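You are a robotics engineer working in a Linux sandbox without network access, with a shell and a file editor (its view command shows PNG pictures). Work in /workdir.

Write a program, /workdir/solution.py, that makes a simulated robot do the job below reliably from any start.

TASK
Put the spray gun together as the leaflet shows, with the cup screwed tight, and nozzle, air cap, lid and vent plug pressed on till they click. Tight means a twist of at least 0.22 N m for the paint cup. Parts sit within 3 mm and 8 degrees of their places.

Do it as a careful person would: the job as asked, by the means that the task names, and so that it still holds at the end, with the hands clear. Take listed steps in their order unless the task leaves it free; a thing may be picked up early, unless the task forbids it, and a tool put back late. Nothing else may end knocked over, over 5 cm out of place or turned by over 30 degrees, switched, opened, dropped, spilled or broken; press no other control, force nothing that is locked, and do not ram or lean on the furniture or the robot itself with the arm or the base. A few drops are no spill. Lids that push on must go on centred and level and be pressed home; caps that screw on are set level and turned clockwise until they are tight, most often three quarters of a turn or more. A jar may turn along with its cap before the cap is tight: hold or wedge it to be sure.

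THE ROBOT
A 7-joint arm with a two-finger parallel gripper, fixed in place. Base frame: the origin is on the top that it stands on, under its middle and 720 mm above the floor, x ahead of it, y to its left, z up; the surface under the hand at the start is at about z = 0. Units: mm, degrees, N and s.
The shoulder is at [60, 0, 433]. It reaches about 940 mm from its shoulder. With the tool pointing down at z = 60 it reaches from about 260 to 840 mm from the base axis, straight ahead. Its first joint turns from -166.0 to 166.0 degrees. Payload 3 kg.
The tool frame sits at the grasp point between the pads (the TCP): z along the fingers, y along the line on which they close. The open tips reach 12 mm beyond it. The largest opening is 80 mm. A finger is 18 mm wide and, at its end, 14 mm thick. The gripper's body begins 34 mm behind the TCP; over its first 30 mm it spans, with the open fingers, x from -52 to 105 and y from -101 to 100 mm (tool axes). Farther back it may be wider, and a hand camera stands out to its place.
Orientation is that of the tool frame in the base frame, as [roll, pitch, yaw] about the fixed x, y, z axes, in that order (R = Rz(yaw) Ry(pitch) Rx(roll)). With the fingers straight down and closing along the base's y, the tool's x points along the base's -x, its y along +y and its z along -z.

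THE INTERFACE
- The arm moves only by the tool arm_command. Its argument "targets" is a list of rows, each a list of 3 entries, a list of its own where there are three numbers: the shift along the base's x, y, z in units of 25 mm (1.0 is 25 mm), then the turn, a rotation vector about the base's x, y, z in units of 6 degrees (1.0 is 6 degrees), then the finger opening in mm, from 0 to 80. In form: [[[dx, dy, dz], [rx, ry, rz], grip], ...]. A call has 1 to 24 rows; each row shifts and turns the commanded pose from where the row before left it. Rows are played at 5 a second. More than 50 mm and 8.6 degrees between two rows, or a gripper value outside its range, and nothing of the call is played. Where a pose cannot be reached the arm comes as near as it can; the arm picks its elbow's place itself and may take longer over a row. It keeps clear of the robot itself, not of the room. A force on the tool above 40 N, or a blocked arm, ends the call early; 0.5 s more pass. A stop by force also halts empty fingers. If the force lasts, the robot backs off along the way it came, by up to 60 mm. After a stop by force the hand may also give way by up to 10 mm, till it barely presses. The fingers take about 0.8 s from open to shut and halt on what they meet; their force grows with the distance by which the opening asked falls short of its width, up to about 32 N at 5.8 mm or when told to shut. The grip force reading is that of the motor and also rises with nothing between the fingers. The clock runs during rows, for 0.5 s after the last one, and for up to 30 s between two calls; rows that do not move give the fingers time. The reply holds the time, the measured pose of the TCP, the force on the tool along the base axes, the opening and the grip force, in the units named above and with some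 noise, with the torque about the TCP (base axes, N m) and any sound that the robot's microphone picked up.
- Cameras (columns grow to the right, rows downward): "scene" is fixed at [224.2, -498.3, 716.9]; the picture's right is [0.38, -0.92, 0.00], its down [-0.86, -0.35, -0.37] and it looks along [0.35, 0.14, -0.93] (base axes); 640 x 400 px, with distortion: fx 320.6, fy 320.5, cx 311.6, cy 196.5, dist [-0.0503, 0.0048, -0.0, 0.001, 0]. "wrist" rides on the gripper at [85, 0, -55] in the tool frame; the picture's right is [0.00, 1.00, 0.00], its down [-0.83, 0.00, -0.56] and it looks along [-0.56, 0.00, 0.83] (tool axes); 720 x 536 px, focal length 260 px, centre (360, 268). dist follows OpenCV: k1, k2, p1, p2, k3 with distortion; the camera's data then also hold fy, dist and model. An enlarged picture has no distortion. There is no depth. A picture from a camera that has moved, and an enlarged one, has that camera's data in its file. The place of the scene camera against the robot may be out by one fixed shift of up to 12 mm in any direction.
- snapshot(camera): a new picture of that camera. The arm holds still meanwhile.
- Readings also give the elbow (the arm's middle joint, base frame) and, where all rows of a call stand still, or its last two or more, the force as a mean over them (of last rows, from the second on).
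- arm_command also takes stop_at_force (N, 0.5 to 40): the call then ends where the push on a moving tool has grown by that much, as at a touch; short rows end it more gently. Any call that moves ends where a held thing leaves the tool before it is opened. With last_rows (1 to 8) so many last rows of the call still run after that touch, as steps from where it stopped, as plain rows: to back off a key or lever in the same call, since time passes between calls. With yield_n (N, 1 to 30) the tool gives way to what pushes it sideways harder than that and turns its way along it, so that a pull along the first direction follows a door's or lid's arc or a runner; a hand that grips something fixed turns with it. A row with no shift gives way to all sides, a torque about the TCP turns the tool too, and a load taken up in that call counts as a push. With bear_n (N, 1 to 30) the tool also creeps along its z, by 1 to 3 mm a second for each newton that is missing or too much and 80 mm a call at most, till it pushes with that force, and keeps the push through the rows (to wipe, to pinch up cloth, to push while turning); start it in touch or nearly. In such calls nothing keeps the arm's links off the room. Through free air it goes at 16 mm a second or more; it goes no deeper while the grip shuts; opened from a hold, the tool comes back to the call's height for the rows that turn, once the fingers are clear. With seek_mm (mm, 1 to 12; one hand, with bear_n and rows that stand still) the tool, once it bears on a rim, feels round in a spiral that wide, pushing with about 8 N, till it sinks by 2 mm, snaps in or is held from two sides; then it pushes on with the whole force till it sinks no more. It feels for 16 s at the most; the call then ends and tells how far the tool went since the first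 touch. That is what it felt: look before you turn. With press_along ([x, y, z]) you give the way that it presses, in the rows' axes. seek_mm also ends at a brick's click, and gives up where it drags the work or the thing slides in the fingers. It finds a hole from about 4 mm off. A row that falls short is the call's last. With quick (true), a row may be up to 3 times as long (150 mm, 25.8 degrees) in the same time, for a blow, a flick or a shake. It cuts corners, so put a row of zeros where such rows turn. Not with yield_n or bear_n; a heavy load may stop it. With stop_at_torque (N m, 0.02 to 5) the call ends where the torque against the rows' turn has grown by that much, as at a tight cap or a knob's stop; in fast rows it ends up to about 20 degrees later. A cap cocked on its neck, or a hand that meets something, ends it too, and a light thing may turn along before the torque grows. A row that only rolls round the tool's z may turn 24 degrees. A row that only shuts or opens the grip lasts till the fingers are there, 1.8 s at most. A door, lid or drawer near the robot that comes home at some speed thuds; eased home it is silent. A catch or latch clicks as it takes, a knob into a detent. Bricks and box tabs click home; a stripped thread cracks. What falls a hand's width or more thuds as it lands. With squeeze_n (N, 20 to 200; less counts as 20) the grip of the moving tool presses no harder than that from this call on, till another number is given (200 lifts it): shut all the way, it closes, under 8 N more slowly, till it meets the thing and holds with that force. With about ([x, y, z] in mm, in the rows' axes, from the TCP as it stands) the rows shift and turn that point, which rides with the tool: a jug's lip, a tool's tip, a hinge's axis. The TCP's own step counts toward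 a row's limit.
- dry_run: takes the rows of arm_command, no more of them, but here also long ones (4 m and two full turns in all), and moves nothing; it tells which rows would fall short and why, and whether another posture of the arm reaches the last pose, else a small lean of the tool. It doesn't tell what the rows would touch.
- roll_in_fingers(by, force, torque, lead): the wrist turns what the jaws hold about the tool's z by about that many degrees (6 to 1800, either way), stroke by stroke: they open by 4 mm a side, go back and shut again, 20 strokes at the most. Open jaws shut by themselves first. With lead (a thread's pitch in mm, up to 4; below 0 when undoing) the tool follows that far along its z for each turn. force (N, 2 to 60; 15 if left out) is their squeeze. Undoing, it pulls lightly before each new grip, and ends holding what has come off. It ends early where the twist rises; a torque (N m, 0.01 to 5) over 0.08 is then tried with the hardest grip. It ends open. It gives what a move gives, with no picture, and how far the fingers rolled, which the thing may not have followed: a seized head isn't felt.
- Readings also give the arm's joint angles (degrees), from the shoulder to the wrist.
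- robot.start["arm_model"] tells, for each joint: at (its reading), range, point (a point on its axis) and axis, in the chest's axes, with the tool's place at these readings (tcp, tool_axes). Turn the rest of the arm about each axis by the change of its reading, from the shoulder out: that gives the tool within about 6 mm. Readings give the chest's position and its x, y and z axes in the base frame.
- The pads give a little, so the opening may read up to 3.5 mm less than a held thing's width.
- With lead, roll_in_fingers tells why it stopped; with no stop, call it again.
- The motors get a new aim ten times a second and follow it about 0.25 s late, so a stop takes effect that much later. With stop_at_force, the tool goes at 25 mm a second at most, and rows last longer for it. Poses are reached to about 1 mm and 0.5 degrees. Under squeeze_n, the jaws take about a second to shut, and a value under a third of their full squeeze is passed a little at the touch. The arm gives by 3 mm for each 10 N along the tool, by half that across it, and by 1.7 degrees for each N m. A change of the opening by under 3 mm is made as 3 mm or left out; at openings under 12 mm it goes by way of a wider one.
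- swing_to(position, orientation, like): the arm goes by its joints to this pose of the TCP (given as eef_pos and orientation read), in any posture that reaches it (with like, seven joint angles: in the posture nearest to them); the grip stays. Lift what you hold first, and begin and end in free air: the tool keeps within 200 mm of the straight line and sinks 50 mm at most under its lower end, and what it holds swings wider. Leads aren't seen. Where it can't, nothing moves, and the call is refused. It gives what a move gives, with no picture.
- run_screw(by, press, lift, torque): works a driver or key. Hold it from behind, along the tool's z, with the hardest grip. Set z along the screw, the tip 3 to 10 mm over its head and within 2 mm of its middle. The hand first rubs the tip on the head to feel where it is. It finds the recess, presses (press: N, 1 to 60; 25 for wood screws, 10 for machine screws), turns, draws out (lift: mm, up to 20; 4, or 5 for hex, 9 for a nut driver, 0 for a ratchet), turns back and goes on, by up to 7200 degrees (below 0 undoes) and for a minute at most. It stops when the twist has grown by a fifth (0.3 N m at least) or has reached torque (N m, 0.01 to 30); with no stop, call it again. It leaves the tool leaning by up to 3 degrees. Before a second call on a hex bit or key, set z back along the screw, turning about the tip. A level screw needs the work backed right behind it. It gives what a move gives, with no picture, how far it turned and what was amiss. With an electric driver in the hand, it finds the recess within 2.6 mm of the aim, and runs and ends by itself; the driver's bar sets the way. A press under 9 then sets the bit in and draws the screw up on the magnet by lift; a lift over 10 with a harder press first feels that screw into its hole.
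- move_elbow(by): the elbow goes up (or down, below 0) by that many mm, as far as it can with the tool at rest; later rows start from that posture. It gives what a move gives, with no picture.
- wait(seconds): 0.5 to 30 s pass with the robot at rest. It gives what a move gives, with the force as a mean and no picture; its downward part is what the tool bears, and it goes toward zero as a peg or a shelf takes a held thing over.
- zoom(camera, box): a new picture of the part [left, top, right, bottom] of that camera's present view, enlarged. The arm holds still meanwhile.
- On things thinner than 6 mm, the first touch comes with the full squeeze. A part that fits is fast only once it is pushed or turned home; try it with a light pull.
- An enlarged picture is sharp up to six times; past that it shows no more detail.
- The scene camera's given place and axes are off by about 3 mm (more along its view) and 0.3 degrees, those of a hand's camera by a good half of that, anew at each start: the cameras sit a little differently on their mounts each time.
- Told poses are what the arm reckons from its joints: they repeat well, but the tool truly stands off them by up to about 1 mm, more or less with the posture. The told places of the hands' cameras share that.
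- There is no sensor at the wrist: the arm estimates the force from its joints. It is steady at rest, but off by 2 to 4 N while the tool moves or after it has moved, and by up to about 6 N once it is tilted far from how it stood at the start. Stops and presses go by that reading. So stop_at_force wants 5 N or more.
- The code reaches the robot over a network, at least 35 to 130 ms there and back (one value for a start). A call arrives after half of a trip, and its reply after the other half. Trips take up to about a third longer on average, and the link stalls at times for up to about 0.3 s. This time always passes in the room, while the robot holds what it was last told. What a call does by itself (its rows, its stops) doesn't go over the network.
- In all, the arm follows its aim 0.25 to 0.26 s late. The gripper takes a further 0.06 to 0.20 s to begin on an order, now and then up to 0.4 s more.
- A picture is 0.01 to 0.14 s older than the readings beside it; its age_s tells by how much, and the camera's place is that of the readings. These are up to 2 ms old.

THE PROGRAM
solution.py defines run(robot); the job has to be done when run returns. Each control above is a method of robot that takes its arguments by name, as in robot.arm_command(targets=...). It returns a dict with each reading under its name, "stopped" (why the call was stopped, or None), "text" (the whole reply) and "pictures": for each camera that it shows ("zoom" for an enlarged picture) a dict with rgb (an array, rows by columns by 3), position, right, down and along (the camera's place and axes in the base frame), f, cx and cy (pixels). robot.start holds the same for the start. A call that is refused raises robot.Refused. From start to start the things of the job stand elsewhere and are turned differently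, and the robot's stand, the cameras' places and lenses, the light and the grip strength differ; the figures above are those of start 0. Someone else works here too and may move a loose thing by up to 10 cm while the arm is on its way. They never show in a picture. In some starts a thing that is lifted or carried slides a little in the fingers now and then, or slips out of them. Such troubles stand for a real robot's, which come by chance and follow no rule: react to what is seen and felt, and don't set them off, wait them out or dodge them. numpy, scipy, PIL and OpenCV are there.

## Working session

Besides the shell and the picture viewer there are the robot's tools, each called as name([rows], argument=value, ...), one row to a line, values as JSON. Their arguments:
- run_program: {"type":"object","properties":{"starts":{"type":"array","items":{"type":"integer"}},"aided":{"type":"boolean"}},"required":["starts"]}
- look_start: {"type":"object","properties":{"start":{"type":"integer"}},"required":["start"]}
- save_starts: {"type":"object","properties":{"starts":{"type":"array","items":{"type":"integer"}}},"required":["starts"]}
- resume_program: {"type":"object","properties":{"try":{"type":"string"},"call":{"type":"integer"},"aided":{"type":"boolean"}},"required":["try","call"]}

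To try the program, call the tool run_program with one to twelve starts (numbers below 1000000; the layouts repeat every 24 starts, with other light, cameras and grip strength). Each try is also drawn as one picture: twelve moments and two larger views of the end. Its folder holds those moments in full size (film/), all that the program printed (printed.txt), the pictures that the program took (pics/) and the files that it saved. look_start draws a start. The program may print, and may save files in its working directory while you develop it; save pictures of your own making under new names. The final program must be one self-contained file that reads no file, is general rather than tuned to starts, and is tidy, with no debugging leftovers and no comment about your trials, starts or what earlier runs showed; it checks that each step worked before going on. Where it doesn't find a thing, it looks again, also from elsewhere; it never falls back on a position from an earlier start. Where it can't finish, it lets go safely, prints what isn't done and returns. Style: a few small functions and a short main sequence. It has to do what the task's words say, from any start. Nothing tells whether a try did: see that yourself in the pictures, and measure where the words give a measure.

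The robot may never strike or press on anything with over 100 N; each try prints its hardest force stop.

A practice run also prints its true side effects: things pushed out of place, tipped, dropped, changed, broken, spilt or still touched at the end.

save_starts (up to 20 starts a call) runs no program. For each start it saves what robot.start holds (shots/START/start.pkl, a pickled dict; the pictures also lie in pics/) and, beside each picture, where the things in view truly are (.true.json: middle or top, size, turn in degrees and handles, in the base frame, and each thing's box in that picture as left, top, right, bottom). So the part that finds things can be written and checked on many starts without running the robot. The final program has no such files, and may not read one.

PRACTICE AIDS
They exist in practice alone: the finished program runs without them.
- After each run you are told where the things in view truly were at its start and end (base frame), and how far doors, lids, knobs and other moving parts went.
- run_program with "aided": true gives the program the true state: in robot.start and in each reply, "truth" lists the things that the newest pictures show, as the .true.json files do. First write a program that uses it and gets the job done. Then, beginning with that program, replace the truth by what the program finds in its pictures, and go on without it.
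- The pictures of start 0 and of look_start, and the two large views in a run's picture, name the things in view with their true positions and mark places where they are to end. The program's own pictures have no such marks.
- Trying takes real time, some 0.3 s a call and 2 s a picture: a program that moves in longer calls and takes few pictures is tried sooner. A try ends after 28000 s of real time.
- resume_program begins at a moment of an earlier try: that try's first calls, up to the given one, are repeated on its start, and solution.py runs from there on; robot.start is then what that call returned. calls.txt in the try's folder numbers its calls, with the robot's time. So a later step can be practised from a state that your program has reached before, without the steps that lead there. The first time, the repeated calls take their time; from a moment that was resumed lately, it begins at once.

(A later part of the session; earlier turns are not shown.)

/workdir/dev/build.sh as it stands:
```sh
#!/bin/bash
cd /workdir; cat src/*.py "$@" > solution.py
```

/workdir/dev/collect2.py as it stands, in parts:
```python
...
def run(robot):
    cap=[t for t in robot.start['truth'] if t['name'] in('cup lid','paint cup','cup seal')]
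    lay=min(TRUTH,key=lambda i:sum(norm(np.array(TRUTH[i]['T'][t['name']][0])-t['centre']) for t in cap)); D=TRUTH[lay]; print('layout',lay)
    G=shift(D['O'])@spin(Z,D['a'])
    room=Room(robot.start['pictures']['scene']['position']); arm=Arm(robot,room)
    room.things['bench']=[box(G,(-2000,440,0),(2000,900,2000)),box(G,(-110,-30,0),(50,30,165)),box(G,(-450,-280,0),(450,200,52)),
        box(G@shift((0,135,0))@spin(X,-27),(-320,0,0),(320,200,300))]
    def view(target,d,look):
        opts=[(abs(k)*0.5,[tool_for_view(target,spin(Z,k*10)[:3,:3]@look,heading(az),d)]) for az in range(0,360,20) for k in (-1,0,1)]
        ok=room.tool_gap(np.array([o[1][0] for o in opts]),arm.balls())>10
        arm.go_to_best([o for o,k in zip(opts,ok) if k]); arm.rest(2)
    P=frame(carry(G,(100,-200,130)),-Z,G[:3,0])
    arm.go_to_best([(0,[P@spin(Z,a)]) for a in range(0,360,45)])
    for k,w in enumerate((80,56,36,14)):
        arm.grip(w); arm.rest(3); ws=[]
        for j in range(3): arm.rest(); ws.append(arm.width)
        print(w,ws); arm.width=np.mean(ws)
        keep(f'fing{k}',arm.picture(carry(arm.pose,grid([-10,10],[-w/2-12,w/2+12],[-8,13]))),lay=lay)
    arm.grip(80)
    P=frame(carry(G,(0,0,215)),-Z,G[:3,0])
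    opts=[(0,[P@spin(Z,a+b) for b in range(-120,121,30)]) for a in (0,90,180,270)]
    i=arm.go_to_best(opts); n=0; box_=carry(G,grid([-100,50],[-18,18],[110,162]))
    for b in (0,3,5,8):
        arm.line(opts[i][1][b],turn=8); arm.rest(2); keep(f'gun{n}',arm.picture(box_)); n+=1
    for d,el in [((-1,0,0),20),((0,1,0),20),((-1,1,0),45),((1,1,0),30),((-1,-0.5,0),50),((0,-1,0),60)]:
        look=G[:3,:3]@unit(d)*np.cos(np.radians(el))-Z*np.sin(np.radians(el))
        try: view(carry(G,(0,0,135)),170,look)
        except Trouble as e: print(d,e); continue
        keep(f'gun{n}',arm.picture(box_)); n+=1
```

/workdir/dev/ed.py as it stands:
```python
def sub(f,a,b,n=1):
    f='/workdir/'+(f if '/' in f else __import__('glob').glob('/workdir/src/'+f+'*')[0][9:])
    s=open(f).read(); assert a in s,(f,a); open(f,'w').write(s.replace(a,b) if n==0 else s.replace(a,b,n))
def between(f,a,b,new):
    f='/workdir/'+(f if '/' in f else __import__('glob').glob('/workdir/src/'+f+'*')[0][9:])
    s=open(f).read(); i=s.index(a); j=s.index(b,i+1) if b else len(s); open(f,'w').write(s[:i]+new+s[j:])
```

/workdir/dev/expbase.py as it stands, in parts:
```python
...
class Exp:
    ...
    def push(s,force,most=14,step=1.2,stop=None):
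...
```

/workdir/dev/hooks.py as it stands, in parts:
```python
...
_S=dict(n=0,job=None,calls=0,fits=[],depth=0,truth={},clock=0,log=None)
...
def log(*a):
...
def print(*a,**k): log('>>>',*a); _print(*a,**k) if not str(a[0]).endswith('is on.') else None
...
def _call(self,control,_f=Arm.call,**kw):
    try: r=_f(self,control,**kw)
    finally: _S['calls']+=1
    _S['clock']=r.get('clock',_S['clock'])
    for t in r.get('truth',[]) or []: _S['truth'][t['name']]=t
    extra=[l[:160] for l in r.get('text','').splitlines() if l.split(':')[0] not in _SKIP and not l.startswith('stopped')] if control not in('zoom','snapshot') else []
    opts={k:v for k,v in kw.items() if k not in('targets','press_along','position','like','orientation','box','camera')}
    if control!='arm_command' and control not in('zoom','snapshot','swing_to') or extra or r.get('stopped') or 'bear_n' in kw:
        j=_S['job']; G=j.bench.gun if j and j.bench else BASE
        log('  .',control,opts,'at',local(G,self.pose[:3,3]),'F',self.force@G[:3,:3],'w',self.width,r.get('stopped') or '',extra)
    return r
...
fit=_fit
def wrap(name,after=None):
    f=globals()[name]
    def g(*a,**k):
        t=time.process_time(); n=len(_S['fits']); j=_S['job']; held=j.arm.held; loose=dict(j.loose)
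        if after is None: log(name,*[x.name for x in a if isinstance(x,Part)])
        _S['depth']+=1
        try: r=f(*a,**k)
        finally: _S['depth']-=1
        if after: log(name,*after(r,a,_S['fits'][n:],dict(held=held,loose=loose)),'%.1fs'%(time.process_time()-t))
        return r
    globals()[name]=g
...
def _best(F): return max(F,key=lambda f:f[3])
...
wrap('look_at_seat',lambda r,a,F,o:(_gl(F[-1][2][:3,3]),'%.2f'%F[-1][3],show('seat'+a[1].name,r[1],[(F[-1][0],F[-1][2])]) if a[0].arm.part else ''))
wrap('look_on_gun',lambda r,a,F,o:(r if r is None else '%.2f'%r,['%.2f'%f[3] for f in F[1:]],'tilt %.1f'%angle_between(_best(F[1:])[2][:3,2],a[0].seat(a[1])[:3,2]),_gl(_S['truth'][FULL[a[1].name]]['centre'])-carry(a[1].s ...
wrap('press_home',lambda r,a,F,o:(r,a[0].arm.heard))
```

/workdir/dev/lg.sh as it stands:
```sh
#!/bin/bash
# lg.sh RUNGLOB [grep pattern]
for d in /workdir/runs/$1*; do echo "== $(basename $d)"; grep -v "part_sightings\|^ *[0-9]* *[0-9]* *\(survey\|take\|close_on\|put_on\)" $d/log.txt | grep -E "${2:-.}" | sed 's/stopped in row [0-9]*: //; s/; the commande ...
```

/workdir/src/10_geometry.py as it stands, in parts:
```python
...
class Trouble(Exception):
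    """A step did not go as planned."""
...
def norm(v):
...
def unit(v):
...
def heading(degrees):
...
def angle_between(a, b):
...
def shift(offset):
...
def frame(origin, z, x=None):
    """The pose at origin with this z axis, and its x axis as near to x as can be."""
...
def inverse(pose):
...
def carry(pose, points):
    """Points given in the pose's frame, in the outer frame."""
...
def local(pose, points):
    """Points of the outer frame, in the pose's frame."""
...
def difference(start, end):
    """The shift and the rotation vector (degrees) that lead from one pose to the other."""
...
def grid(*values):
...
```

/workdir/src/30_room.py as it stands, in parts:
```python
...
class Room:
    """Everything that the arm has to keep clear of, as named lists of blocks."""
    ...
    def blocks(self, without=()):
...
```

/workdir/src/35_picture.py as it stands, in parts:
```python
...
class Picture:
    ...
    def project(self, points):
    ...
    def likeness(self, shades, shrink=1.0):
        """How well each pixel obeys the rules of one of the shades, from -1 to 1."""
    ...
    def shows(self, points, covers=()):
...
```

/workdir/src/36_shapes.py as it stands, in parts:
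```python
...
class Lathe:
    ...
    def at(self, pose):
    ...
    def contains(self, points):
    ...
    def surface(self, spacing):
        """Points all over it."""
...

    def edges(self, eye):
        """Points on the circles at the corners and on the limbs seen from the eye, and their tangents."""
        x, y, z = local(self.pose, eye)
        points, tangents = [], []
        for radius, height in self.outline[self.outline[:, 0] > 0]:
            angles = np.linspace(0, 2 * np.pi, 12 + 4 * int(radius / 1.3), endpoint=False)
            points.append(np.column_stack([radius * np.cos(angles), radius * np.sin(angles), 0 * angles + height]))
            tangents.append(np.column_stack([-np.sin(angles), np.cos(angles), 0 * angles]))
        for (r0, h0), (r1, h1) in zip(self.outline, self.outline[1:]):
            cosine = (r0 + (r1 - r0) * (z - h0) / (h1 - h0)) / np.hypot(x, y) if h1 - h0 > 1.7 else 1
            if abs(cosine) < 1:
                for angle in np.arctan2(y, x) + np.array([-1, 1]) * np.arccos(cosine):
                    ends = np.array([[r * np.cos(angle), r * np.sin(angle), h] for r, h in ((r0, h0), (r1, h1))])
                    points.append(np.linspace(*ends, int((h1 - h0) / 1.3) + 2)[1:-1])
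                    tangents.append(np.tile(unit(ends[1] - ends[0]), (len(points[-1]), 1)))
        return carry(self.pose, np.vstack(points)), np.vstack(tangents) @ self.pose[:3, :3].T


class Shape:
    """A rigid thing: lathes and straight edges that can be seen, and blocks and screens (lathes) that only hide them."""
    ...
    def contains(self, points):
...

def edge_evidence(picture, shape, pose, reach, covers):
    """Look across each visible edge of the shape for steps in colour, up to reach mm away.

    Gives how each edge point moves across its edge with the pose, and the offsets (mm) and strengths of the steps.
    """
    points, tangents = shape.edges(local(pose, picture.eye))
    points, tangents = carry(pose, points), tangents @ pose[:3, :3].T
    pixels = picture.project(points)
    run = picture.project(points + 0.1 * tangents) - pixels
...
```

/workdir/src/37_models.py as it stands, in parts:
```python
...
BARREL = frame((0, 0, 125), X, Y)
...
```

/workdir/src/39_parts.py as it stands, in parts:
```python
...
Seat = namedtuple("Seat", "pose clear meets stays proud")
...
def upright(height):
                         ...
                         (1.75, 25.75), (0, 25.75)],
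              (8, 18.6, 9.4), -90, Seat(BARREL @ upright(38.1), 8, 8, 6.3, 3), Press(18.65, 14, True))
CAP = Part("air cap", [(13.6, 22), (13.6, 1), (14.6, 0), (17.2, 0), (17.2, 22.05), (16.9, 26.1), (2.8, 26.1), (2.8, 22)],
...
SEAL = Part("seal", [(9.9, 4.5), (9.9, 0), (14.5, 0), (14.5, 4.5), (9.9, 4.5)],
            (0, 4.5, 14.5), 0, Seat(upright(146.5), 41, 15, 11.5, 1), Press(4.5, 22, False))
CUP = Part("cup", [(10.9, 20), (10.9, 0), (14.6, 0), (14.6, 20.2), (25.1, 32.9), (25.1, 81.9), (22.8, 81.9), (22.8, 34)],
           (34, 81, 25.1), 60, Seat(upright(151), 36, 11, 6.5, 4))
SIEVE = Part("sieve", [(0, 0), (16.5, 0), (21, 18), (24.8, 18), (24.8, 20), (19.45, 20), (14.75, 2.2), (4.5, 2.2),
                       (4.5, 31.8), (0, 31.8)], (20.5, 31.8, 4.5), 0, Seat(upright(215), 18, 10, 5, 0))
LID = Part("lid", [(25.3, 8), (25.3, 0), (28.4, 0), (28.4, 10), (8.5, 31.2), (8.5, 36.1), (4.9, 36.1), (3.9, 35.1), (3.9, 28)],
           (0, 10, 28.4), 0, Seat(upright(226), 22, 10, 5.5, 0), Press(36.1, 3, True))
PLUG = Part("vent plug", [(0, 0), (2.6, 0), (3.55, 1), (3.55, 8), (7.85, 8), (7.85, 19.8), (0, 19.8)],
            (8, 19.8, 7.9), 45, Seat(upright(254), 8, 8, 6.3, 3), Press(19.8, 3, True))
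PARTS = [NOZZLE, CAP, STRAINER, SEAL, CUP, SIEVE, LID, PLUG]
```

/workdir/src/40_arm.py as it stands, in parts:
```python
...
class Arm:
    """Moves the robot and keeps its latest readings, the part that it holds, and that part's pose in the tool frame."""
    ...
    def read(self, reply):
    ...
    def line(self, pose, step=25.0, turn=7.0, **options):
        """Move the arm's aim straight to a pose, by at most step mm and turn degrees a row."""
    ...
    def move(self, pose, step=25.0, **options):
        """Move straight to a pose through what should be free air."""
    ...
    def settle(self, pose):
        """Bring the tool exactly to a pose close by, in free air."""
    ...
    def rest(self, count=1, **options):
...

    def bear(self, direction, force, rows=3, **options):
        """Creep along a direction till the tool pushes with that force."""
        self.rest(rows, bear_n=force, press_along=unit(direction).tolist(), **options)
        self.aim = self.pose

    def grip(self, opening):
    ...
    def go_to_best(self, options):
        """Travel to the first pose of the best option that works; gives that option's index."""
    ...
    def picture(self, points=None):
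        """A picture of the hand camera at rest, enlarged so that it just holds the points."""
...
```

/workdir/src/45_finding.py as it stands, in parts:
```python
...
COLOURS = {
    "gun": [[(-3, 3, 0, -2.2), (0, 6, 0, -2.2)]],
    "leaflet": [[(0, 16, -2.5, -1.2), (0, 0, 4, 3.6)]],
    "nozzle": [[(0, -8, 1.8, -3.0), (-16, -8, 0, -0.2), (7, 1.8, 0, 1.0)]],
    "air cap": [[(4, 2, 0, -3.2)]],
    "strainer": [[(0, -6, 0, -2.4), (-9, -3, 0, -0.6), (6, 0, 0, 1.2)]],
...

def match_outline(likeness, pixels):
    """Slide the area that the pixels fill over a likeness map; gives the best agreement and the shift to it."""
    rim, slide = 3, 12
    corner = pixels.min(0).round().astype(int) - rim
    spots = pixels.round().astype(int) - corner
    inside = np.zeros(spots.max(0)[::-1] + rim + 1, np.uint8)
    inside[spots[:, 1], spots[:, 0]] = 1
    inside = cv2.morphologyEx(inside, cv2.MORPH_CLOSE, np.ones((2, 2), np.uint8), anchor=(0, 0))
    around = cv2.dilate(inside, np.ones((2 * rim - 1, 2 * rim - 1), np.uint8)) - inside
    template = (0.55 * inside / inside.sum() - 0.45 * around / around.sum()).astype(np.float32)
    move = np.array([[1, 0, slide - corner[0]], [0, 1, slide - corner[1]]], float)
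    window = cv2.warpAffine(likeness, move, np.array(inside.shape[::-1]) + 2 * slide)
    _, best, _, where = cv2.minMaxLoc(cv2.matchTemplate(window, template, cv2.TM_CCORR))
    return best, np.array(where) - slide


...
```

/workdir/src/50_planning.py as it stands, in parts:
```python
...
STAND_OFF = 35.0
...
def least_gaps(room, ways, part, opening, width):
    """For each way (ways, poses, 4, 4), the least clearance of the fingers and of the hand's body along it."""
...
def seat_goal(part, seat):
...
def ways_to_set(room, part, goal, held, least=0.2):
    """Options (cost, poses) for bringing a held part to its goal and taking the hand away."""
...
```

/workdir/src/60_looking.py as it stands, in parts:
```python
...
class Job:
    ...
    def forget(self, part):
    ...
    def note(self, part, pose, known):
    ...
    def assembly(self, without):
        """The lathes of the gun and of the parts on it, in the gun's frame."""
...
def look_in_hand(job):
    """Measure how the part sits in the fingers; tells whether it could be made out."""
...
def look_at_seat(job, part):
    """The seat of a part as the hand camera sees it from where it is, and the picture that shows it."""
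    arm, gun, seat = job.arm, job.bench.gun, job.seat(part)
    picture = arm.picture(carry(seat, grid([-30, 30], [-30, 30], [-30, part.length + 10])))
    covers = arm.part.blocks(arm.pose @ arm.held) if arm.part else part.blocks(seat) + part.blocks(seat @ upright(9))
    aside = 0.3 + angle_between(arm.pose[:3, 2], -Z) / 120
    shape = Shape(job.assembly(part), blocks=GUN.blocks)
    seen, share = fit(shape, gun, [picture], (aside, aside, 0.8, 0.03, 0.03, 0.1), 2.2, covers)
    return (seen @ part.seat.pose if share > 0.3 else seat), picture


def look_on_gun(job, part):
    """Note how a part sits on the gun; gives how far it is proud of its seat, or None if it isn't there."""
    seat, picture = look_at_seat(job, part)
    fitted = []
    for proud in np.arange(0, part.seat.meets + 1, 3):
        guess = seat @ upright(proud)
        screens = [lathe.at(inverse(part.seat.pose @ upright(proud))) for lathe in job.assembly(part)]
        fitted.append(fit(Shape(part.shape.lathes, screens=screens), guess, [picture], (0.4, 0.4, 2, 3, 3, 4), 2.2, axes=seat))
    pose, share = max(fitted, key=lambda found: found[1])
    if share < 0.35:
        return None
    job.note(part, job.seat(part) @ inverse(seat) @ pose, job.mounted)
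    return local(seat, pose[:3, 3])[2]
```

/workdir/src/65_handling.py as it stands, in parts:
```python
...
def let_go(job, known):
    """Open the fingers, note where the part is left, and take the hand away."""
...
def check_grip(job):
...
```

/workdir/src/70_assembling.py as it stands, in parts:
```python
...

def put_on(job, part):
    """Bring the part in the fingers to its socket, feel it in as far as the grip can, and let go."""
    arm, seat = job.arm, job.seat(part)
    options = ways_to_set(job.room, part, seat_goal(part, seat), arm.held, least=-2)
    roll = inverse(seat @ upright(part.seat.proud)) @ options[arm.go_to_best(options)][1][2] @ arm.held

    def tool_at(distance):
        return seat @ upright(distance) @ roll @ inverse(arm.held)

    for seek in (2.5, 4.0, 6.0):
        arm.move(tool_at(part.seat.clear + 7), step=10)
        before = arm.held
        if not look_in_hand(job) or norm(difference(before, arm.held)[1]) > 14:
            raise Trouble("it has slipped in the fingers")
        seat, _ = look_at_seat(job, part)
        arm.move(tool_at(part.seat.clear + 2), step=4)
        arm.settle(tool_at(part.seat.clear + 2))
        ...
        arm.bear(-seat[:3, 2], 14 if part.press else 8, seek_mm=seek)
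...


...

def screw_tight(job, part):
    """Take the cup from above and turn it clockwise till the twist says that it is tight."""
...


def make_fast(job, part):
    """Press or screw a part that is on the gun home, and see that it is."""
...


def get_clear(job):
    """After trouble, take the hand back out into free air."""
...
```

View /workdir/tmp/a.png

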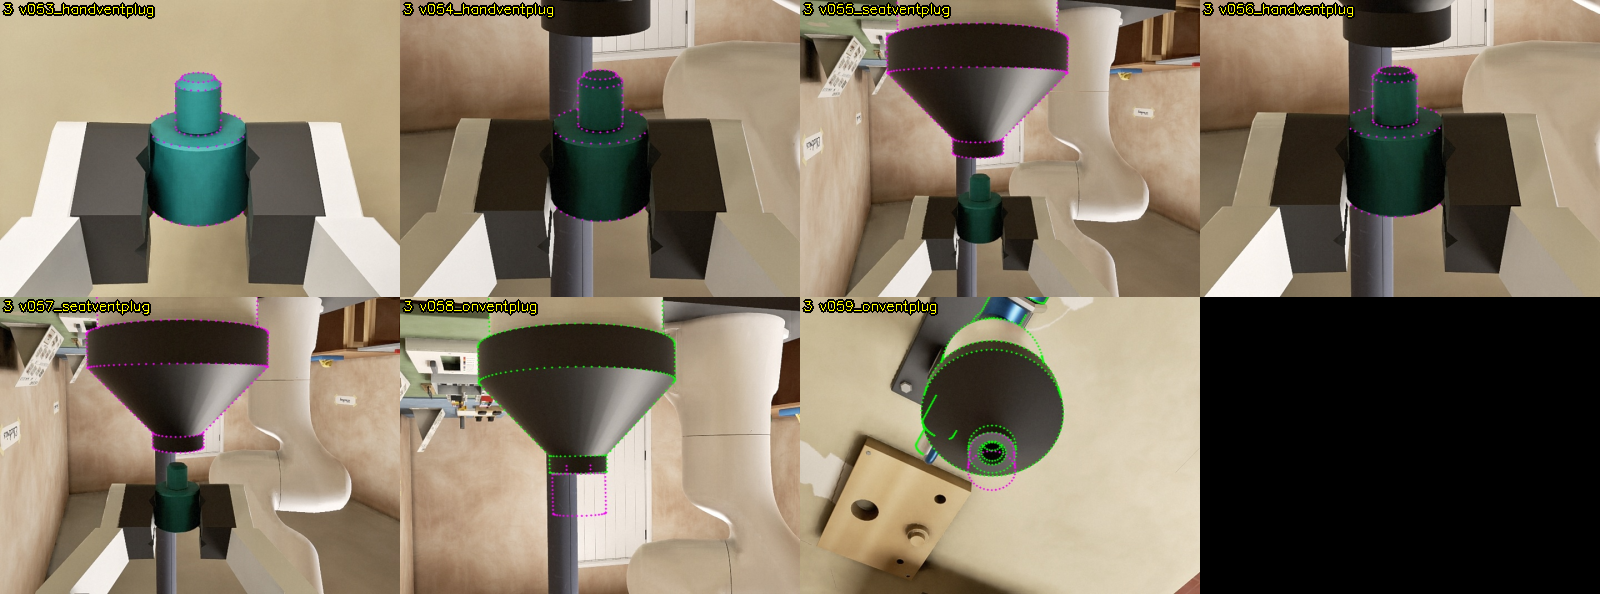

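```bash
cd /workdir && cat > dev/x1.py <<'E'
np.set_printoptions(precision=2,suppress=True,linewidth=200)
def run(robot):
    st=robot.start; st.setdefault('pictures',{}); st['pictures']['wrist']=robot.snapshot(camera='wrist')['pictures']['wrist']
    arm=Arm(robot,Room((0,0,3000))); arm.opening=0.0; P=arm.pose.copy()
    a=unit(P[:3,2]*[1,1,0]); b=np.cross(Z,a); print(P[:3,3],a)
    def truth(r): return [t['centre'] for t in r.get('truth',[]) if t['name'] in('vent plug','cup lid')]
    print(truth(robot.snapshot(camera='wrist')))
    for da,db in [(0,0),(1,0),(2,0),(3,0),(-1,0),(-2,0),(1,1),(1,-1)]:
        T=shift(a*da+b*db-5*Z)@P; arm.move(T); arm.settle(T); arm.rest(2); f0=arm.force; p0=arm.pose[:3,3]
        s=arm.line(shift(-13*Z)@arm.aim,step=0.8,stop_at_force=12); d=arm.pose[:3,3]-P[:3,3]
        print((da,db),'start',np.array([(p0-P[:3,3])@a,(p0-P[:3,3])@b]),'end',np.array([d@a,d@b,d[2]]),arm.force-f0,bool(s),arm.heard)
        arm.move(shift(6*Z)@arm.pose,step=2)
E
dev/build.sh dev/x1.py
```

```text
(no output)
```

resume_program(try="019_start3", call=388, aided=true)

```text
start 3: the program ran to its end; ended at 688 s after 61 calls; force stops 0; side effects: gun plug is still touched; picture: runs/020_start3/film.png
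truly, at the start (base frame, mm): paint strainer middle [405.0, 463.0, 19.0], turned -1.0 degrees; cup seal middle [228.0, 262.0, 21.0], turned -2.0 degrees; cup sieve middle [641.0, 137.0, 16.0], turned 41.0 degrees; fluid nozzle middle [663.0, 277.0, 28.0], turned 90.0 degrees; air cap middle [740.0, 278.0, 35.0], turned 180.0 degrees; paint cup middle [368.0, 138.0, 24.0], turned -164.0 degrees; cup lid middle [493.0, 409.0, 18.0], turned -134.0 degrees; vent plug middle [212.0, 414.0, 8.0], turned -109.0 degrees
truly, at the end (base frame, mm): paint cup middle [450.0, 298.0, 192.0], turned 8.0 degrees; cup lid middle [450.0, 298.0, 243.0], turned -116.0 degrees; vent plug middle [449.0, 298.0, 275.0], turned 19.0 degrees; spray gun leaflet middle [359.0, 620.0, 133.0], turned 0.0 degrees
[456.7 299.  287.8] [-0.97 -0.26 -0.  ]
[[450.0, 298.0, 243.0], [449.0, 297.0, 279.0]]
(0, 0) start [-0.12 -0.07] end [ -0.6   -0.67 -11.  ] [ 0.3  1.1 -0.5] True 
(1, 0) start [0.53 0.06] end [  0.64  -0.69 -10.  ] [-0.2 -0.7  4.2] True 
(2, 0) start [2.28 0.  ] end [  1.64  -0.45 -10.2 ] [-1.5 -0.3  3.5] True 
(3, 0) start [ 2.78 -0.44] end [  2.61  -0.71 -11.9 ] [1.3 0.  0.6] True 
(-1, 0) start [-1.36 -0.05] end [-1.32 -0.26 -8.9 ] [-0.3  0.5  1.6] True 
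(-2, 0) start [-1.44 -0.34] end [-1.32 -0.26 -8.8 ] [0.5 0.2 1.3] True 
(1, 1) start [1.26 1.21] end [ 0.89  0.59 -9.6 ] [-0.6 -0.4  1.2] True 
(1, -1) start [ 1.44 -0.81] end [  2.22  -0.6  -10.3 ] [-2.  -2.   4.2] True
```

```bash
cd /workdir && cat > dev/x1.py <<'E'
np.set_printoptions(precision=2,suppress=True,linewidth=200)
def run(robot):
    st=robot.start; st.setdefault('pictures',{}); st['pictures']['wrist']=robot.snapshot(camera='wrist')['pictures']['wrist']
    arm=Arm(robot,Room((0,0,3000))); arm.opening=0.0; P=arm.pose.copy()
    a=unit(P[:3,2]*[1,1,0]); b=np.cross(Z,a)
    def truth(r): return [(t['centre'],t['tilt']) for t in r.get('truth',[]) if t['name'] in('vent plug',)]
    T=shift(a*-0.3+b*0.3-6*Z)@P; arm.move(T); arm.settle(T); arm.rest(2); f0=arm.force
    for k in range(12):
        arm.line(shift(-1.2*Z)@arm.aim,step=0.7); arm.rest(2); d=arm.pose[:3,3]-P[:3,3]; f=arm.force-f0
        p=arm.picture(carry(arm.pose,grid([-12,18],[-12,12],[-5,25]))); cv2.imwrite('e%02d.jpg'%k,p.rgb[:,:,::-1])
        print(k,np.array([d@a,d@b,d[2]]),np.array([f@a,f@b,f[2]]),arm.width,arm.heard,truth(robot.snapshot(camera='wrist')))
E
dev/build.sh dev/x1.py
```

```text
(no output)
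```

resume_program(try="019_start3", call=388, aided=true)

```text
start 3: the program ran to its end; ended at 657 s after 67 calls; force stops 0; side effects: gun lid is still touched; gun plug is still touched; picture: runs/021_start3/film.png
truly, at the start (base frame, mm): paint strainer middle [405.0, 463.0, 19.0], turned -1.0 degrees; cup seal middle [228.0, 262.0, 21.0], turned -2.0 degrees; cup sieve middle [641.0, 137.0, 16.0], turned 41.0 degrees; fluid nozzle middle [663.0, 277.0, 28.0], turned 90.0 degrees; air cap middle [740.0, 278.0, 35.0], turned 180.0 degrees; paint cup middle [368.0, 138.0, 24.0], turned -164.0 degrees; cup lid middle [493.0, 409.0, 18.0], turned -134.0 degrees; vent plug middle [212.0, 414.0, 8.0], turned -109.0 degrees
truly, at the end (base frame, mm): cup seal middle [451.0, 299.0, 149.0], turned -1.0 degrees; paint cup middle [450.0, 298.0, 192.0], turned 8.0 degrees; cup lid middle [450.0, 298.0, 243.0], turned -116.0 degrees; vent plug middle [450.0, 298.0, 267.0], turned 17.0 degrees; spray gun leaflet middle [359.0, 620.0, 133.0], turned 0.0 degrees
0 [-1.08  0.6  -7.6 ] [ 0.52 -0.76  0.2 ] 14.7  [([451.0, 297.0, 272.0], 0)]
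1 [-0.85 -0.08 -8.5 ] [ 0.06 -4.37  4.3 ] 14.7  [([450.0, 298.0, 271.0], 0)]
2 [-0.88 -0.18 -9.1 ] [ 0.85 -3.75  4.7 ] 14.7  [([450.0, 298.0, 270.0], 0)]
3 [-0.81 -0.3  -9.8 ] [ 1.12 -3.52  5.8 ] 14.7  [([450.0, 298.0, 270.0], 0)]
4 [ -0.83  -0.4  -10.1 ] [ 2.12 -3.27  8.3 ] 14.7  [([450.0, 298.0, 269.0], 0)]
5 [ -0.86  -0.49 -10.6 ] [ 2.29 -3.01 10.9 ] 14.7  [([450.0, 298.0, 269.0], 0)]
6 [ -0.96  -0.47 -11.8 ] [ 2.15 -2.76 11.9 ] 14.7  [([450.0, 298.0, 268.0], 0)]
7 [ -0.86  -0.49 -12.  ] [ 0.81 -3.12 14.1 ] 14.7  [([450.0, 298.0, 267.0], 0)]
8 [ -1.17  -0.51 -12.8 ] [ 3.05 -2.9  15.8 ] 14.7  [([450.0, 298.0, 267.0], 1)]
9 [ -1.17  -0.51 -12.9 ] [ 1.51 -3.21 17.3 ] 14.7  [([450.0, 298.0, 267.0], 1)]
10 [ -1.17  -0.51 -13.  ] [ 1.69 -2.94 19.9 ] 14.7  [([450.0, 298.0, 267.0], 1)]
11 [ -1.17  -0.51 -13.1 ] [ 3.2  -2.32 25.7 ] 14.7  [([450.0, 298.0, 267.0], 1)]
```

```bash
cd /workdir && python3 dev/sh.py 021_start3 'e0[13579].jpg,e11.jpg' 3 480
```

```text
6
```

View /workdir/tmp/a.png

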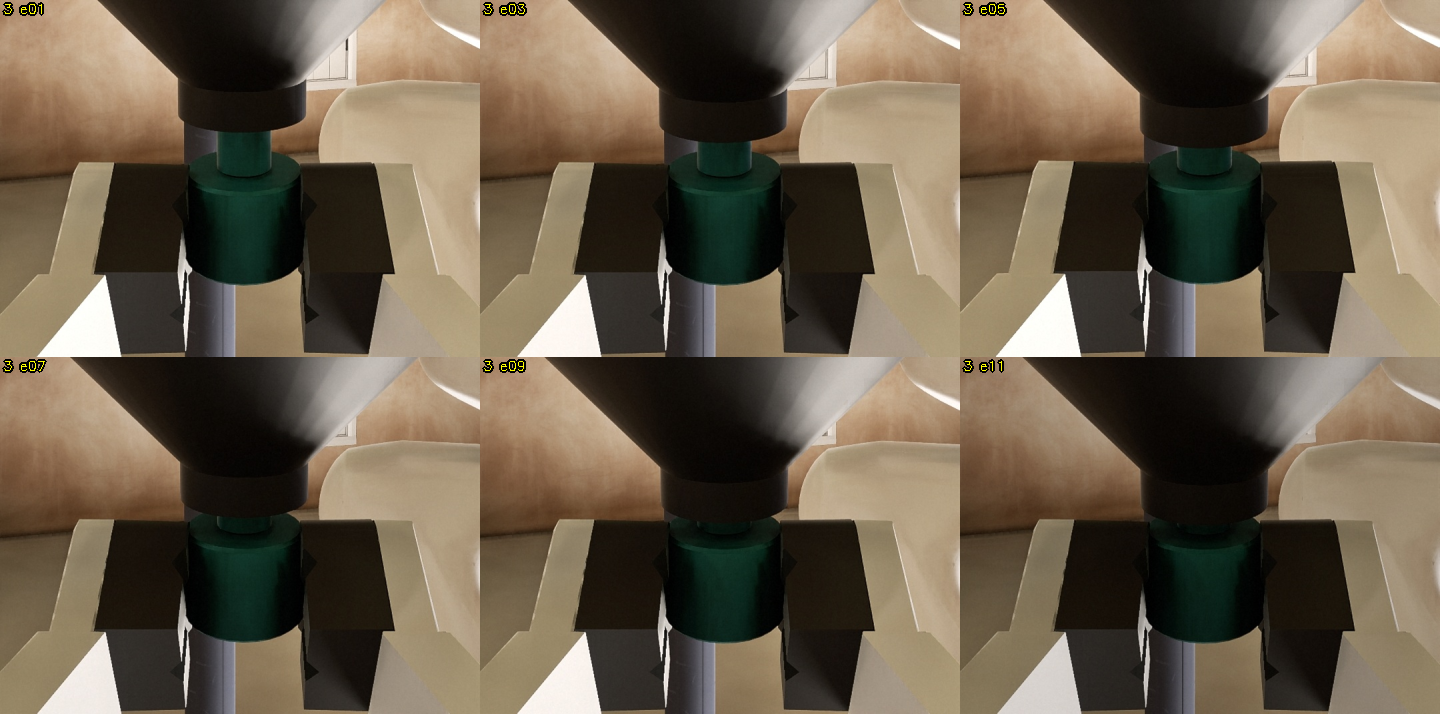

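```bash
cd /workdir && python3 - <<'E'
exec(open('/workdir/dev/ed.py').read())
sub('39','Seat(upright(226), 22, 10, 5.5, 0)','Seat(upright(225), 23, 11, 5.5, 0)')
sub('39','Seat(upright(254), 8, 8, 6.3, 3)','Seat(upright(253.1), 8, 8, 5.0, 3)')
sub('39','Seat(BARREL @ upright(38.1), 8, 8, 6.3, 3)','Seat(BARREL @ upright(38.2), 8, 8, 5.6, 3)')
sub('39','(20.5, 31.8, 4.5)','(21.5, 31.8, 4.5)')
between('36','''    def edges(self, eye):
        """The points and tangents of the edges that the eye can see."""''','def edge_evidence','''    def in_sight(self, points, eye):
        """Which points of its surface the eye can see."""
        sight = points[:, None] + unit(eye - points)[:, None] * np.cumsum(np.linspace(0.3, 3.0, 60))[:, None]
        return ~self.contains(sight).any(1)

    def edges(self, eye):
        """The points and tangents of the edges that the eye can see."""
        found = [lathe.edges(eye) for lathe in self.lathes]
        found += [(np.linspace(a, b, 10), np.tile(unit(b - a), (10, 1))) for a, b in self.lines]
        points, tangents = (np.vstack(column) for column in zip(*found))
        seen = self.in_sight(points, eye)
        return points[seen], tangents[seen]


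''')
sub('45','''def match_outline(''','''def coloured(picture, part, shape, pose):
    """The share of a part's visible surface that has its colour in the picture."""
    points = shape.lathes[0].surface(part.radius / 6)
    points = carry(pose, points[shape.in_sight(points, local(pose, picture.eye))])
    columns, rows = picture.project(points[picture.shows(points)]).astype(int).T
    return (picture.likeness(COLOURS[part.name])[rows, columns] > 0).sum() / max(len(rows), 1)


def match_outline(''')
between('60','def look_on_gun',None,'''def look_on_gun(job, part):
    """The pose of a part on the gun, relative to its seat, or None if it is not seen there."""
    seat, picture = look_at_seat(job, part)
    fitted = []
    for proud in np.arange(0, part.seat.meets + 1, 3):
        screens = [lathe.at(inverse(part.seat.pose @ upright(proud))) for lathe in job.assembly(part)]
        shape = Shape(part.shape.lathes, screens=screens)
        fitted.append((*fit(shape, seat @ upright(proud), [picture], (0.4, 0.4, 2, 3, 3, 4), 2.2, axes=seat), shape))
    pose, share, shape = max(fitted, key=lambda found: found[1])
    colour = coloured(picture, part, shape, pose)
    return inverse(seat) @ pose if share > 0.55 and colour > 0.1 or share > 0.35 and colour > 0.5 else None


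''')
sub('60','''    covers = arm.part.blocks(arm.pose @ arm.held) if arm.part else part.blocks(seat) + part.blocks(seat @ upright(9))
''','''    covers = part.blocks(arm.pose @ arm.held if arm.part else job.mounted.get(part, seat))
''')
sub('40','''    def bear(self''','''    def push(self, direction, force, most=17.9):
        """Go on slowly along a direction till the push has grown by that force; tells whether it did."""
        return bool(self.line(shift(most * unit(direction)) @ self.aim, step=max(0.75, most / 23.9), stop_at_force=force))

    def bear(self''')
between('70','def put_on','def screw_tight','''def feel_in(job, part, seat, seek):
    """Push the part in the fingers into its socket, feeling round for it if need be; tells whether it will stay."""
    arm, inward = job.arm, -seat[:3, 2]

    def proud():
        return local(seat, (arm.pose @ arm.held)[:3, 3])[2]

    arm.line(shift(inward * (part.seat.clear - part.seat.meets)) @ arm.aim, step=4, stop_at_force=7)
    arm.push(inward, 8, proud() + 4)
    if proud() > part.seat.stays + 0.7 * bool(part.press):
        arm.bear(inward, 10, seek_mm=seek)
    for force in (15, 21, 27) if part.press else [0]:
        if force:
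            arm.push(inward, force)
        check_grip(job)
        seen = look_on_gun(job, part)
        left = proud() if seen is None else seen[2, 3]
        if left < part.seat.stays or left > part.seat.meets - 1.2:
            break
    return left < part.seat.stays


def put_on(job, part):
    """Bring the part in the fingers to its socket, put it in as far as the grip can, and let go."""
    arm, seat = job.arm, job.seat(part)
    options = ways_to_set(job.room, part, seat_goal(part, seat), arm.held, least=-2)
    roll = inverse(seat @ upright(part.seat.proud)) @ options[arm.go_to_best(options)][1][2] @ arm.held

    def tool_at(distance):
        return seat @ upright(distance) @ roll @ inverse(arm.held)

    for seek in (2.5, 4.0, 6.0):
        arm.move(tool_at(part.seat.clear + 7), step=10)
        before = arm.held
        if not look_in_hand(job) or norm(difference(before, arm.held)[1]) > 14:
            raise Trouble("it has slipped in the fingers")
        seat, _ = look_at_seat(job, part)
        arm.move(tool_at(part.seat.clear + 2), step=4)
        arm.settle(tool_at(part.seat.clear + 2))
        if feel_in(job, part, seat, seek):
            let_go(job, job.mounted)
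            return
    arm.move(tool_at(part.seat.clear + STAND_OFF), step=10)
    raise Trouble("it does not go into its socket")


def press_home(job, part):
    """Press a part home with the fingers: with their tips from above, with their sides along the barrel."""
    arm, seat, (face, opening, clicks) = job.arm, job.seat(part), part.press
    out = seat[:3, 2]
    if out[2] > 0.5:
        touches = [frame(carry(seat, (face + 12) * Z), -Z, heading(yaw)) for yaw in range(0, 360, 15)]
    else:
        touches = [frame(carry(seat, (face + 8.8) * Z) + 3.2 * Z, -Z, side * out) for side in (1, -1)]
    start = local(seat, job.mounted[part][:3, 3])[2] + 7
    ways = [[shift(out * (start + 10) + 30 * Z) @ touch, shift(out * start) @ touch, touch] for touch in touches]
    fingers, body = least_gaps(job.room, np.array(ways), part, opening, opening)
    options = [(max(0, 1 - gap / 10), way) for way, gap, near in zip(ways, body, fingers) if gap > 2 and near > 0]
    above, near, touch = options[arm.go_to_best(options)][1]
    arm.grip(opening)
    arm.move(shift(out * 10) @ near, step=15)
    arm.move(near, step=5)
    arm.settle(near)
    arm.push(-out, 7, start + 3)
    for force in (24, 32, 38) if clicks else (16, 24, 32):
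        arm.push(-out, force)
        short = (arm.pose[:3, 3] - touch[:3, 3]) @ out
        if short < -2.5 or ("snap" in arm.heard if clicks else short < 1.0):
            break
    arm.move(shift(out * 10) @ near, step=8)
    arm.move(above)
    arm.grip(80)
    return abs(short) < (2.5 if "snap" in arm.heard else 1.3)


''')
between('70','def make_fast','def get_clear','''def is_home(job, part):
    """Look at a part on the gun, and tell whether it sits on its seat."""
    seen = look_on_gun(job, part)
    if seen is None:
        job.forget(part)
        raise Trouble("it is not on the gun")
    job.note(part, job.seat(part) @ seen, job.mounted)
    return abs(seen[2, 3]) < (1.3 if part is SEAL else 2.0) and angle_between(seen[:3, 2], Z) < 6


def make_fast(job, part):
    """Press or screw a part that is on the gun home, and see that it is."""
    clicked = "snap" in job.arm.heard or not part.press or not part.press.clicks
    if not is_home(job, part) or not clicked or part is CUP:
        fast = screw_tight(job, part) if part is CUP else part.press and press_home(job, part)
        if not is_home(job, part) or not fast:
            raise Trouble("it is not home")
    job.note(part, job.seat(part), job.mounted)


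''')
sub('dev/hooks.py',"(r if r is None else '%.2f'%r,['%.2f'%f[3] for f in F[1:]],","(r if r is None else r[:3,3],'%.2f'%_best(F[1:])[3],'col %.2f'%_S['col'],'HELD' if a[0].arm.part else '',")
sub('dev/hooks.py',"def wrap(name","def coloured(*a,_f=coloured):\n    _S['col']=r=_f(*a); return r\ndef wrap(name")
sub('dev/lg.sh',"s/arm_command //;","s/arm_command //; s/the force on the tool changed by as much.*tool got/FSTOP/;")
sub('dev/hooks.py',"'press_home',lambda","'feel_in',lambda r,a,F,o:(r,))\nwrap('press_home',lambda")
E
dev/build.sh dev/hooks.py; python3 -c "import solution"
```

```text
(no output)
```

run_program(starts=[3,1,5,8], aided=true)

```text
start 3: the program ran to its end; ended at 663 s after 432 calls; force stops 0; side effects: none; picture: runs/022_start3/film.png
truly, at the start (base frame, mm): paint strainer middle [405.0, 463.0, 19.0], turned -1.0 degrees; cup seal middle [228.0, 262.0, 21.0], turned -2.0 degrees; cup sieve middle [641.0, 137.0, 16.0], turned 41.0 degrees; fluid nozzle middle [663.0, 277.0, 28.0], turned 90.0 degrees; air cap middle [740.0, 278.0, 35.0], turned 180.0 degrees; paint cup middle [368.0, 138.0, 24.0], turned -164.0 degrees; cup lid middle [493.0, 409.0, 18.0], turned -134.0 degrees; vent plug middle [212.0, 414.0, 8.0], turned -109.0 degrees
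truly, at the end (base frame, mm): cup seal middle [450.0, 298.0, 149.0], turned -23.0 degrees; air cap middle [506.0, 298.0, 125.0], turned 90.0 degrees; paint cup middle [450.0, 298.0, 192.0], turned -3.0 degrees; cup lid middle [450.0, 298.0, 243.0], turned -68.0 degrees; vent plug middle [450.0, 298.0, 263.0], turned 18.0 degrees

start 1: the program ran to its end; ended at 134 s after 120 calls; force stops 0; side effects: gun air cap is still touched; picture: runs/022_start1/film.png
truly, at the start (base frame, mm): paint strainer middle [824.0, 363.0, 19.0], turned -153.0 degrees; cup seal middle [644.0, 372.0, 21.0], turned -135.0 degrees; cup sieve middle [465.0, 238.0, 16.0], turned -56.0 degrees; fluid nozzle middle [293.0, -29.0, 28.0], turned -45.0 degrees; air cap middle [239.0, -83.0, 35.0], turned 45.0 degrees; paint cup middle [389.0, 292.0, 24.0], turned 17.0 degrees; cup lid middle [348.0, 100.0, 18.0], turned 110.0 degrees; vent plug middle [614.0, 190.0, 8.0], turned 159.0 degrees
truly, at the end (base frame, mm): paint strainer middle [824.0, 363.0, 19.0], turned -153.0 degrees; cup seal middle [644.0, 372.0, 21.0], turned -135.0 degrees; cup sieve middle [465.0, 238.0, 16.0], turned -56.0 degrees; fluid nozzle middle [422.0, 71.0, 125.0], turned 135.0 degrees; air cap middle [564.0, 126.0, 233.0], turned -3.0 degrees; paint cup middle [389.0, 292.0, 24.0], turned 17.0 degrees; cup lid middle [348.0, 100.0, 18.0], turned 110.0 degrees; vent plug middle [614.0, 190.0, 8.0], turned 159.0 degrees; spray gun leaflet middle [601.0, -112.0, 133.0], turned -141.0 degrees
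Trouble with the air cap: swing_to was refused: it found no way there; nothing moved.
Trouble with the air cap: swing_to was refused: it found no way there; nothing moved.
Trouble with the air cap: swing_to was refused: it found no way there; nothing moved.
Trouble with the air cap: swing_to was refused: it found no way there; nothing moved.
Trouble with the air cap: swing_to was refused: it found no way there; nothing moved.
Trouble with the air cap: swing_to was refused: it found no way there; nothing moved.
Trouble with the air cap: swing_to was refused: it found no way there; nothing moved.
Stopped, as the air cap would not go on. Not done: air cap, strainer, seal, cup, sieve, lid, vent plug.
The hand could not be parked: swing_to was refused: it found no way there; nothing moved.

start 5: the program ran to its end; ended at 631 s after 422 calls; force stops 0; side effects: none; picture: runs/022_start5/film.png
truly, at the start (base frame, mm): paint strainer middle [362.0, 204.0, 19.0], turned 109.0 degrees; cup seal middle [299.0, 45.0, 29.0], turned -45.0 degrees; cup sieve middle [438.0, -160.0, 16.0], turned -112.0 degrees; fluid nozzle middle [665.0, -273.0, 28.0], turned 45.0 degrees; air cap middle [720.0, -326.0, 35.0], turned 135.0 degrees; paint cup middle [460.0, 147.0, 24.0], turned -150.0 degrees; cup lid middle [644.0, -110.0, 18.0], turned 179.0 degrees; vent plug middle [500.0, 53.0, 8.0], turned -30.0 degrees; spray gun leaflet middle [772.0, 76.0, 133.0], turned -49.0 degrees
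truly, at the end (base frame, mm): cup seal middle [529.0, -108.0, 149.0], turned -122.0 degrees; air cap middle [568.0, -147.0, 125.0], turned -135.0 degrees; paint cup middle [529.0, -107.0, 192.0], turned -25.0 degrees; cup lid middle [529.0, -107.0, 243.0], turned 154.0 degrees; vent plug middle [529.0, -107.0, 263.0], turned -14.0 degrees

start 8: the program ran to its end; ended at 622 s after 432 calls; force stops 0; side effects: none; picture: runs/022_start8/film.png
truly, at the start (base frame, mm): paint strainer middle [-1.0, 602.0, 19.0], turned -168.0 degrees; cup seal middle [-45.0, 299.0, 29.0], turned 45.0 degrees; cup sieve middle [221.0, 481.0, 16.0], turned 163.0 degrees; fluid nozzle middle [272.0, 665.0, 28.0], turned 135.0 degrees; air cap middle [326.0, 720.0, 35.0], turned -135.0 degrees; paint cup middle [-96.0, 489.0, 24.0], turned 79.0 degrees; cup lid middle [316.0, 530.0, 18.0], turned -73.0 degrees; vent plug middle [-166.0, 370.0, 8.0], turned -150.0 degrees; spray gun leaflet middle [-105.0, 737.0, 133.0], turned 42.0 degrees
truly, at the end (base frame, mm): cup seal middle [107.0, 530.0, 149.0], turned 3.0 degrees; air cap middle [146.0, 568.0, 125.0], turned -45.0 degrees; paint cup middle [107.0, 529.0, 192.0], turned 73.0 degrees; cup lid middle [107.0, 529.0, 243.0], turned -58.0 degrees; vent plug middle [107.0, 529.0, 263.0], turned 39.0 degrees
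```

```bash
cd /workdir && dev/lg.sh 022_start1 . 250 | tail -22 | head -12; tail -14 runs/022_start1/calls.txt; python3 - <<'E'
exec(open('/workdir/dev/ed.py').read())
sub('dev/hooks.py',"    finally: _S['calls']+=1\n","    except Trouble as e:\n        log('REFUSED',np.degrees(self.posture),self.pose[:3,3],{k:np.array(v) for k,v in kw.items() if k!='targets'}); raise\n    finally: _S['calls']+=1\n    if control=='swing_to': log('   swing',np.array(kw['like']).round(),'got',(np.degrees(self.posture)-kw['like']).round())\n")
sub('dev/lg.sh','part_sightings\\|','part_sightings\\|   swing \\|')
E
dev/build.sh dev/hooks.py
```

```text
 97 123 get_clear
 99 124 look_in_hand True [-0.03 -0.05 -0.04 0.55 0.05 0.06] 0.65 w 33.8 err [0.6 0.27 -0.03] v016_handaircap 0.1s
 100 124 >>> Trouble with the air cap: swing_to was refused: it found no way there; nothing moved.
 100 124 get_clear
 102 125 look_in_hand True [0.12 -0.01 -0.02 -0.03 0.01 0.21] 0.66 w 33.8 err [0.58 0.22 0. ] v017_handaircap 0.1s
 103 125 >>> Trouble with the air cap: swing_to was refused: it found no way there; nothing moved.
 103 125 get_clear
 105 126 look_in_hand True [0.05 -0.03 -0.03 0.11 -0. 0.05] 0.66 w 33.8 err [0.56 0.18 0.03] v018_handaircap 0.1s
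 106 126 >>> Trouble with the air cap: swing_to was refused: it found no way there; nothing moved.
 106 126 get_clear
 108 127 look_in_hand True [0.04 -0. -0.03 0.14 0.06 0.02] 0.66 w 33.8 err [0.53 0.15 0.08] v019_handaircap 0.1s
 109 127 >>> Trouble with the air cap: swing_to was refused: it found no way there; nothing moved.
96 122.8 s zoom
97 123.9 s arm_command
98 124.0 s zoom
99 125.1 s arm_command
100 125.2 s zoom
101 126.3 s arm_command
102 126.4 s zoom
103 127.4 s arm_command
104 127.5 s zoom
105 128.6 s arm_command
106 128.7 s zoom
107 129.8 s arm_command
108 129.9 s zoom
109 133.1 s swing_to
```

run_program(starts=[1], aided=true)

```text
start 1: the program ran to its end; ended at 136 s after 122 calls; force stops 0; side effects: gun air cap is still touched; picture: runs/023_start1/film.png
truly, at the start (base frame, mm): paint strainer middle [824.0, 363.0, 19.0], turned -153.0 degrees; cup seal middle [644.0, 372.0, 21.0], turned -135.0 degrees; cup sieve middle [465.0, 238.0, 16.0], turned -56.0 degrees; fluid nozzle middle [293.0, -29.0, 28.0], turned -45.0 degrees; air cap middle [239.0, -83.0, 35.0], turned 45.0 degrees; paint cup middle [389.0, 292.0, 24.0], turned 17.0 degrees; cup lid middle [348.0, 100.0, 18.0], turned 110.0 degrees; vent plug middle [614.0, 190.0, 8.0], turned 159.0 degrees
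truly, at the end (base frame, mm): paint strainer middle [824.0, 363.0, 19.0], turned -153.0 degrees; cup seal middle [644.0, 372.0, 21.0], turned -135.0 degrees; cup sieve middle [465.0, 238.0, 16.0], turned -56.0 degrees; fluid nozzle middle [422.0, 71.0, 125.0], turned 135.0 degrees; air cap middle [565.0, 123.0, 233.0], turned -3.0 degrees; paint cup middle [389.0, 292.0, 24.0], turned 17.0 degrees; cup lid middle [348.0, 100.0, 18.0], turned 110.0 degrees; vent plug middle [614.0, 190.0, 8.0], turned 159.0 degrees; spray gun leaflet middle [601.0, -112.0, 133.0], turned -141.0 degrees
Trouble with the air cap: swing_to was refused: it found no way there; nothing moved.
Trouble with the air cap: swing_to was refused: it found no way there; nothing moved.
Trouble with the air cap: swing_to was refused: it found no way there; nothing moved.
Trouble with the air cap: swing_to was refused: it found no way there; nothing moved.
Trouble with the air cap: swing_to was refused: it found no way there; nothing moved.
Trouble with the air cap: swing_to was refused: it found no way there; nothing moved.
Trouble with the air cap: swing_to was refused: it found no way there; nothing moved.
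Stopped, as the air cap would not go on. Not done: air cap, strainer, seal, cup, sieve, lid, vent plug.
The hand could not be parked: swing_to was refused: it found no way there; nothing moved.
```

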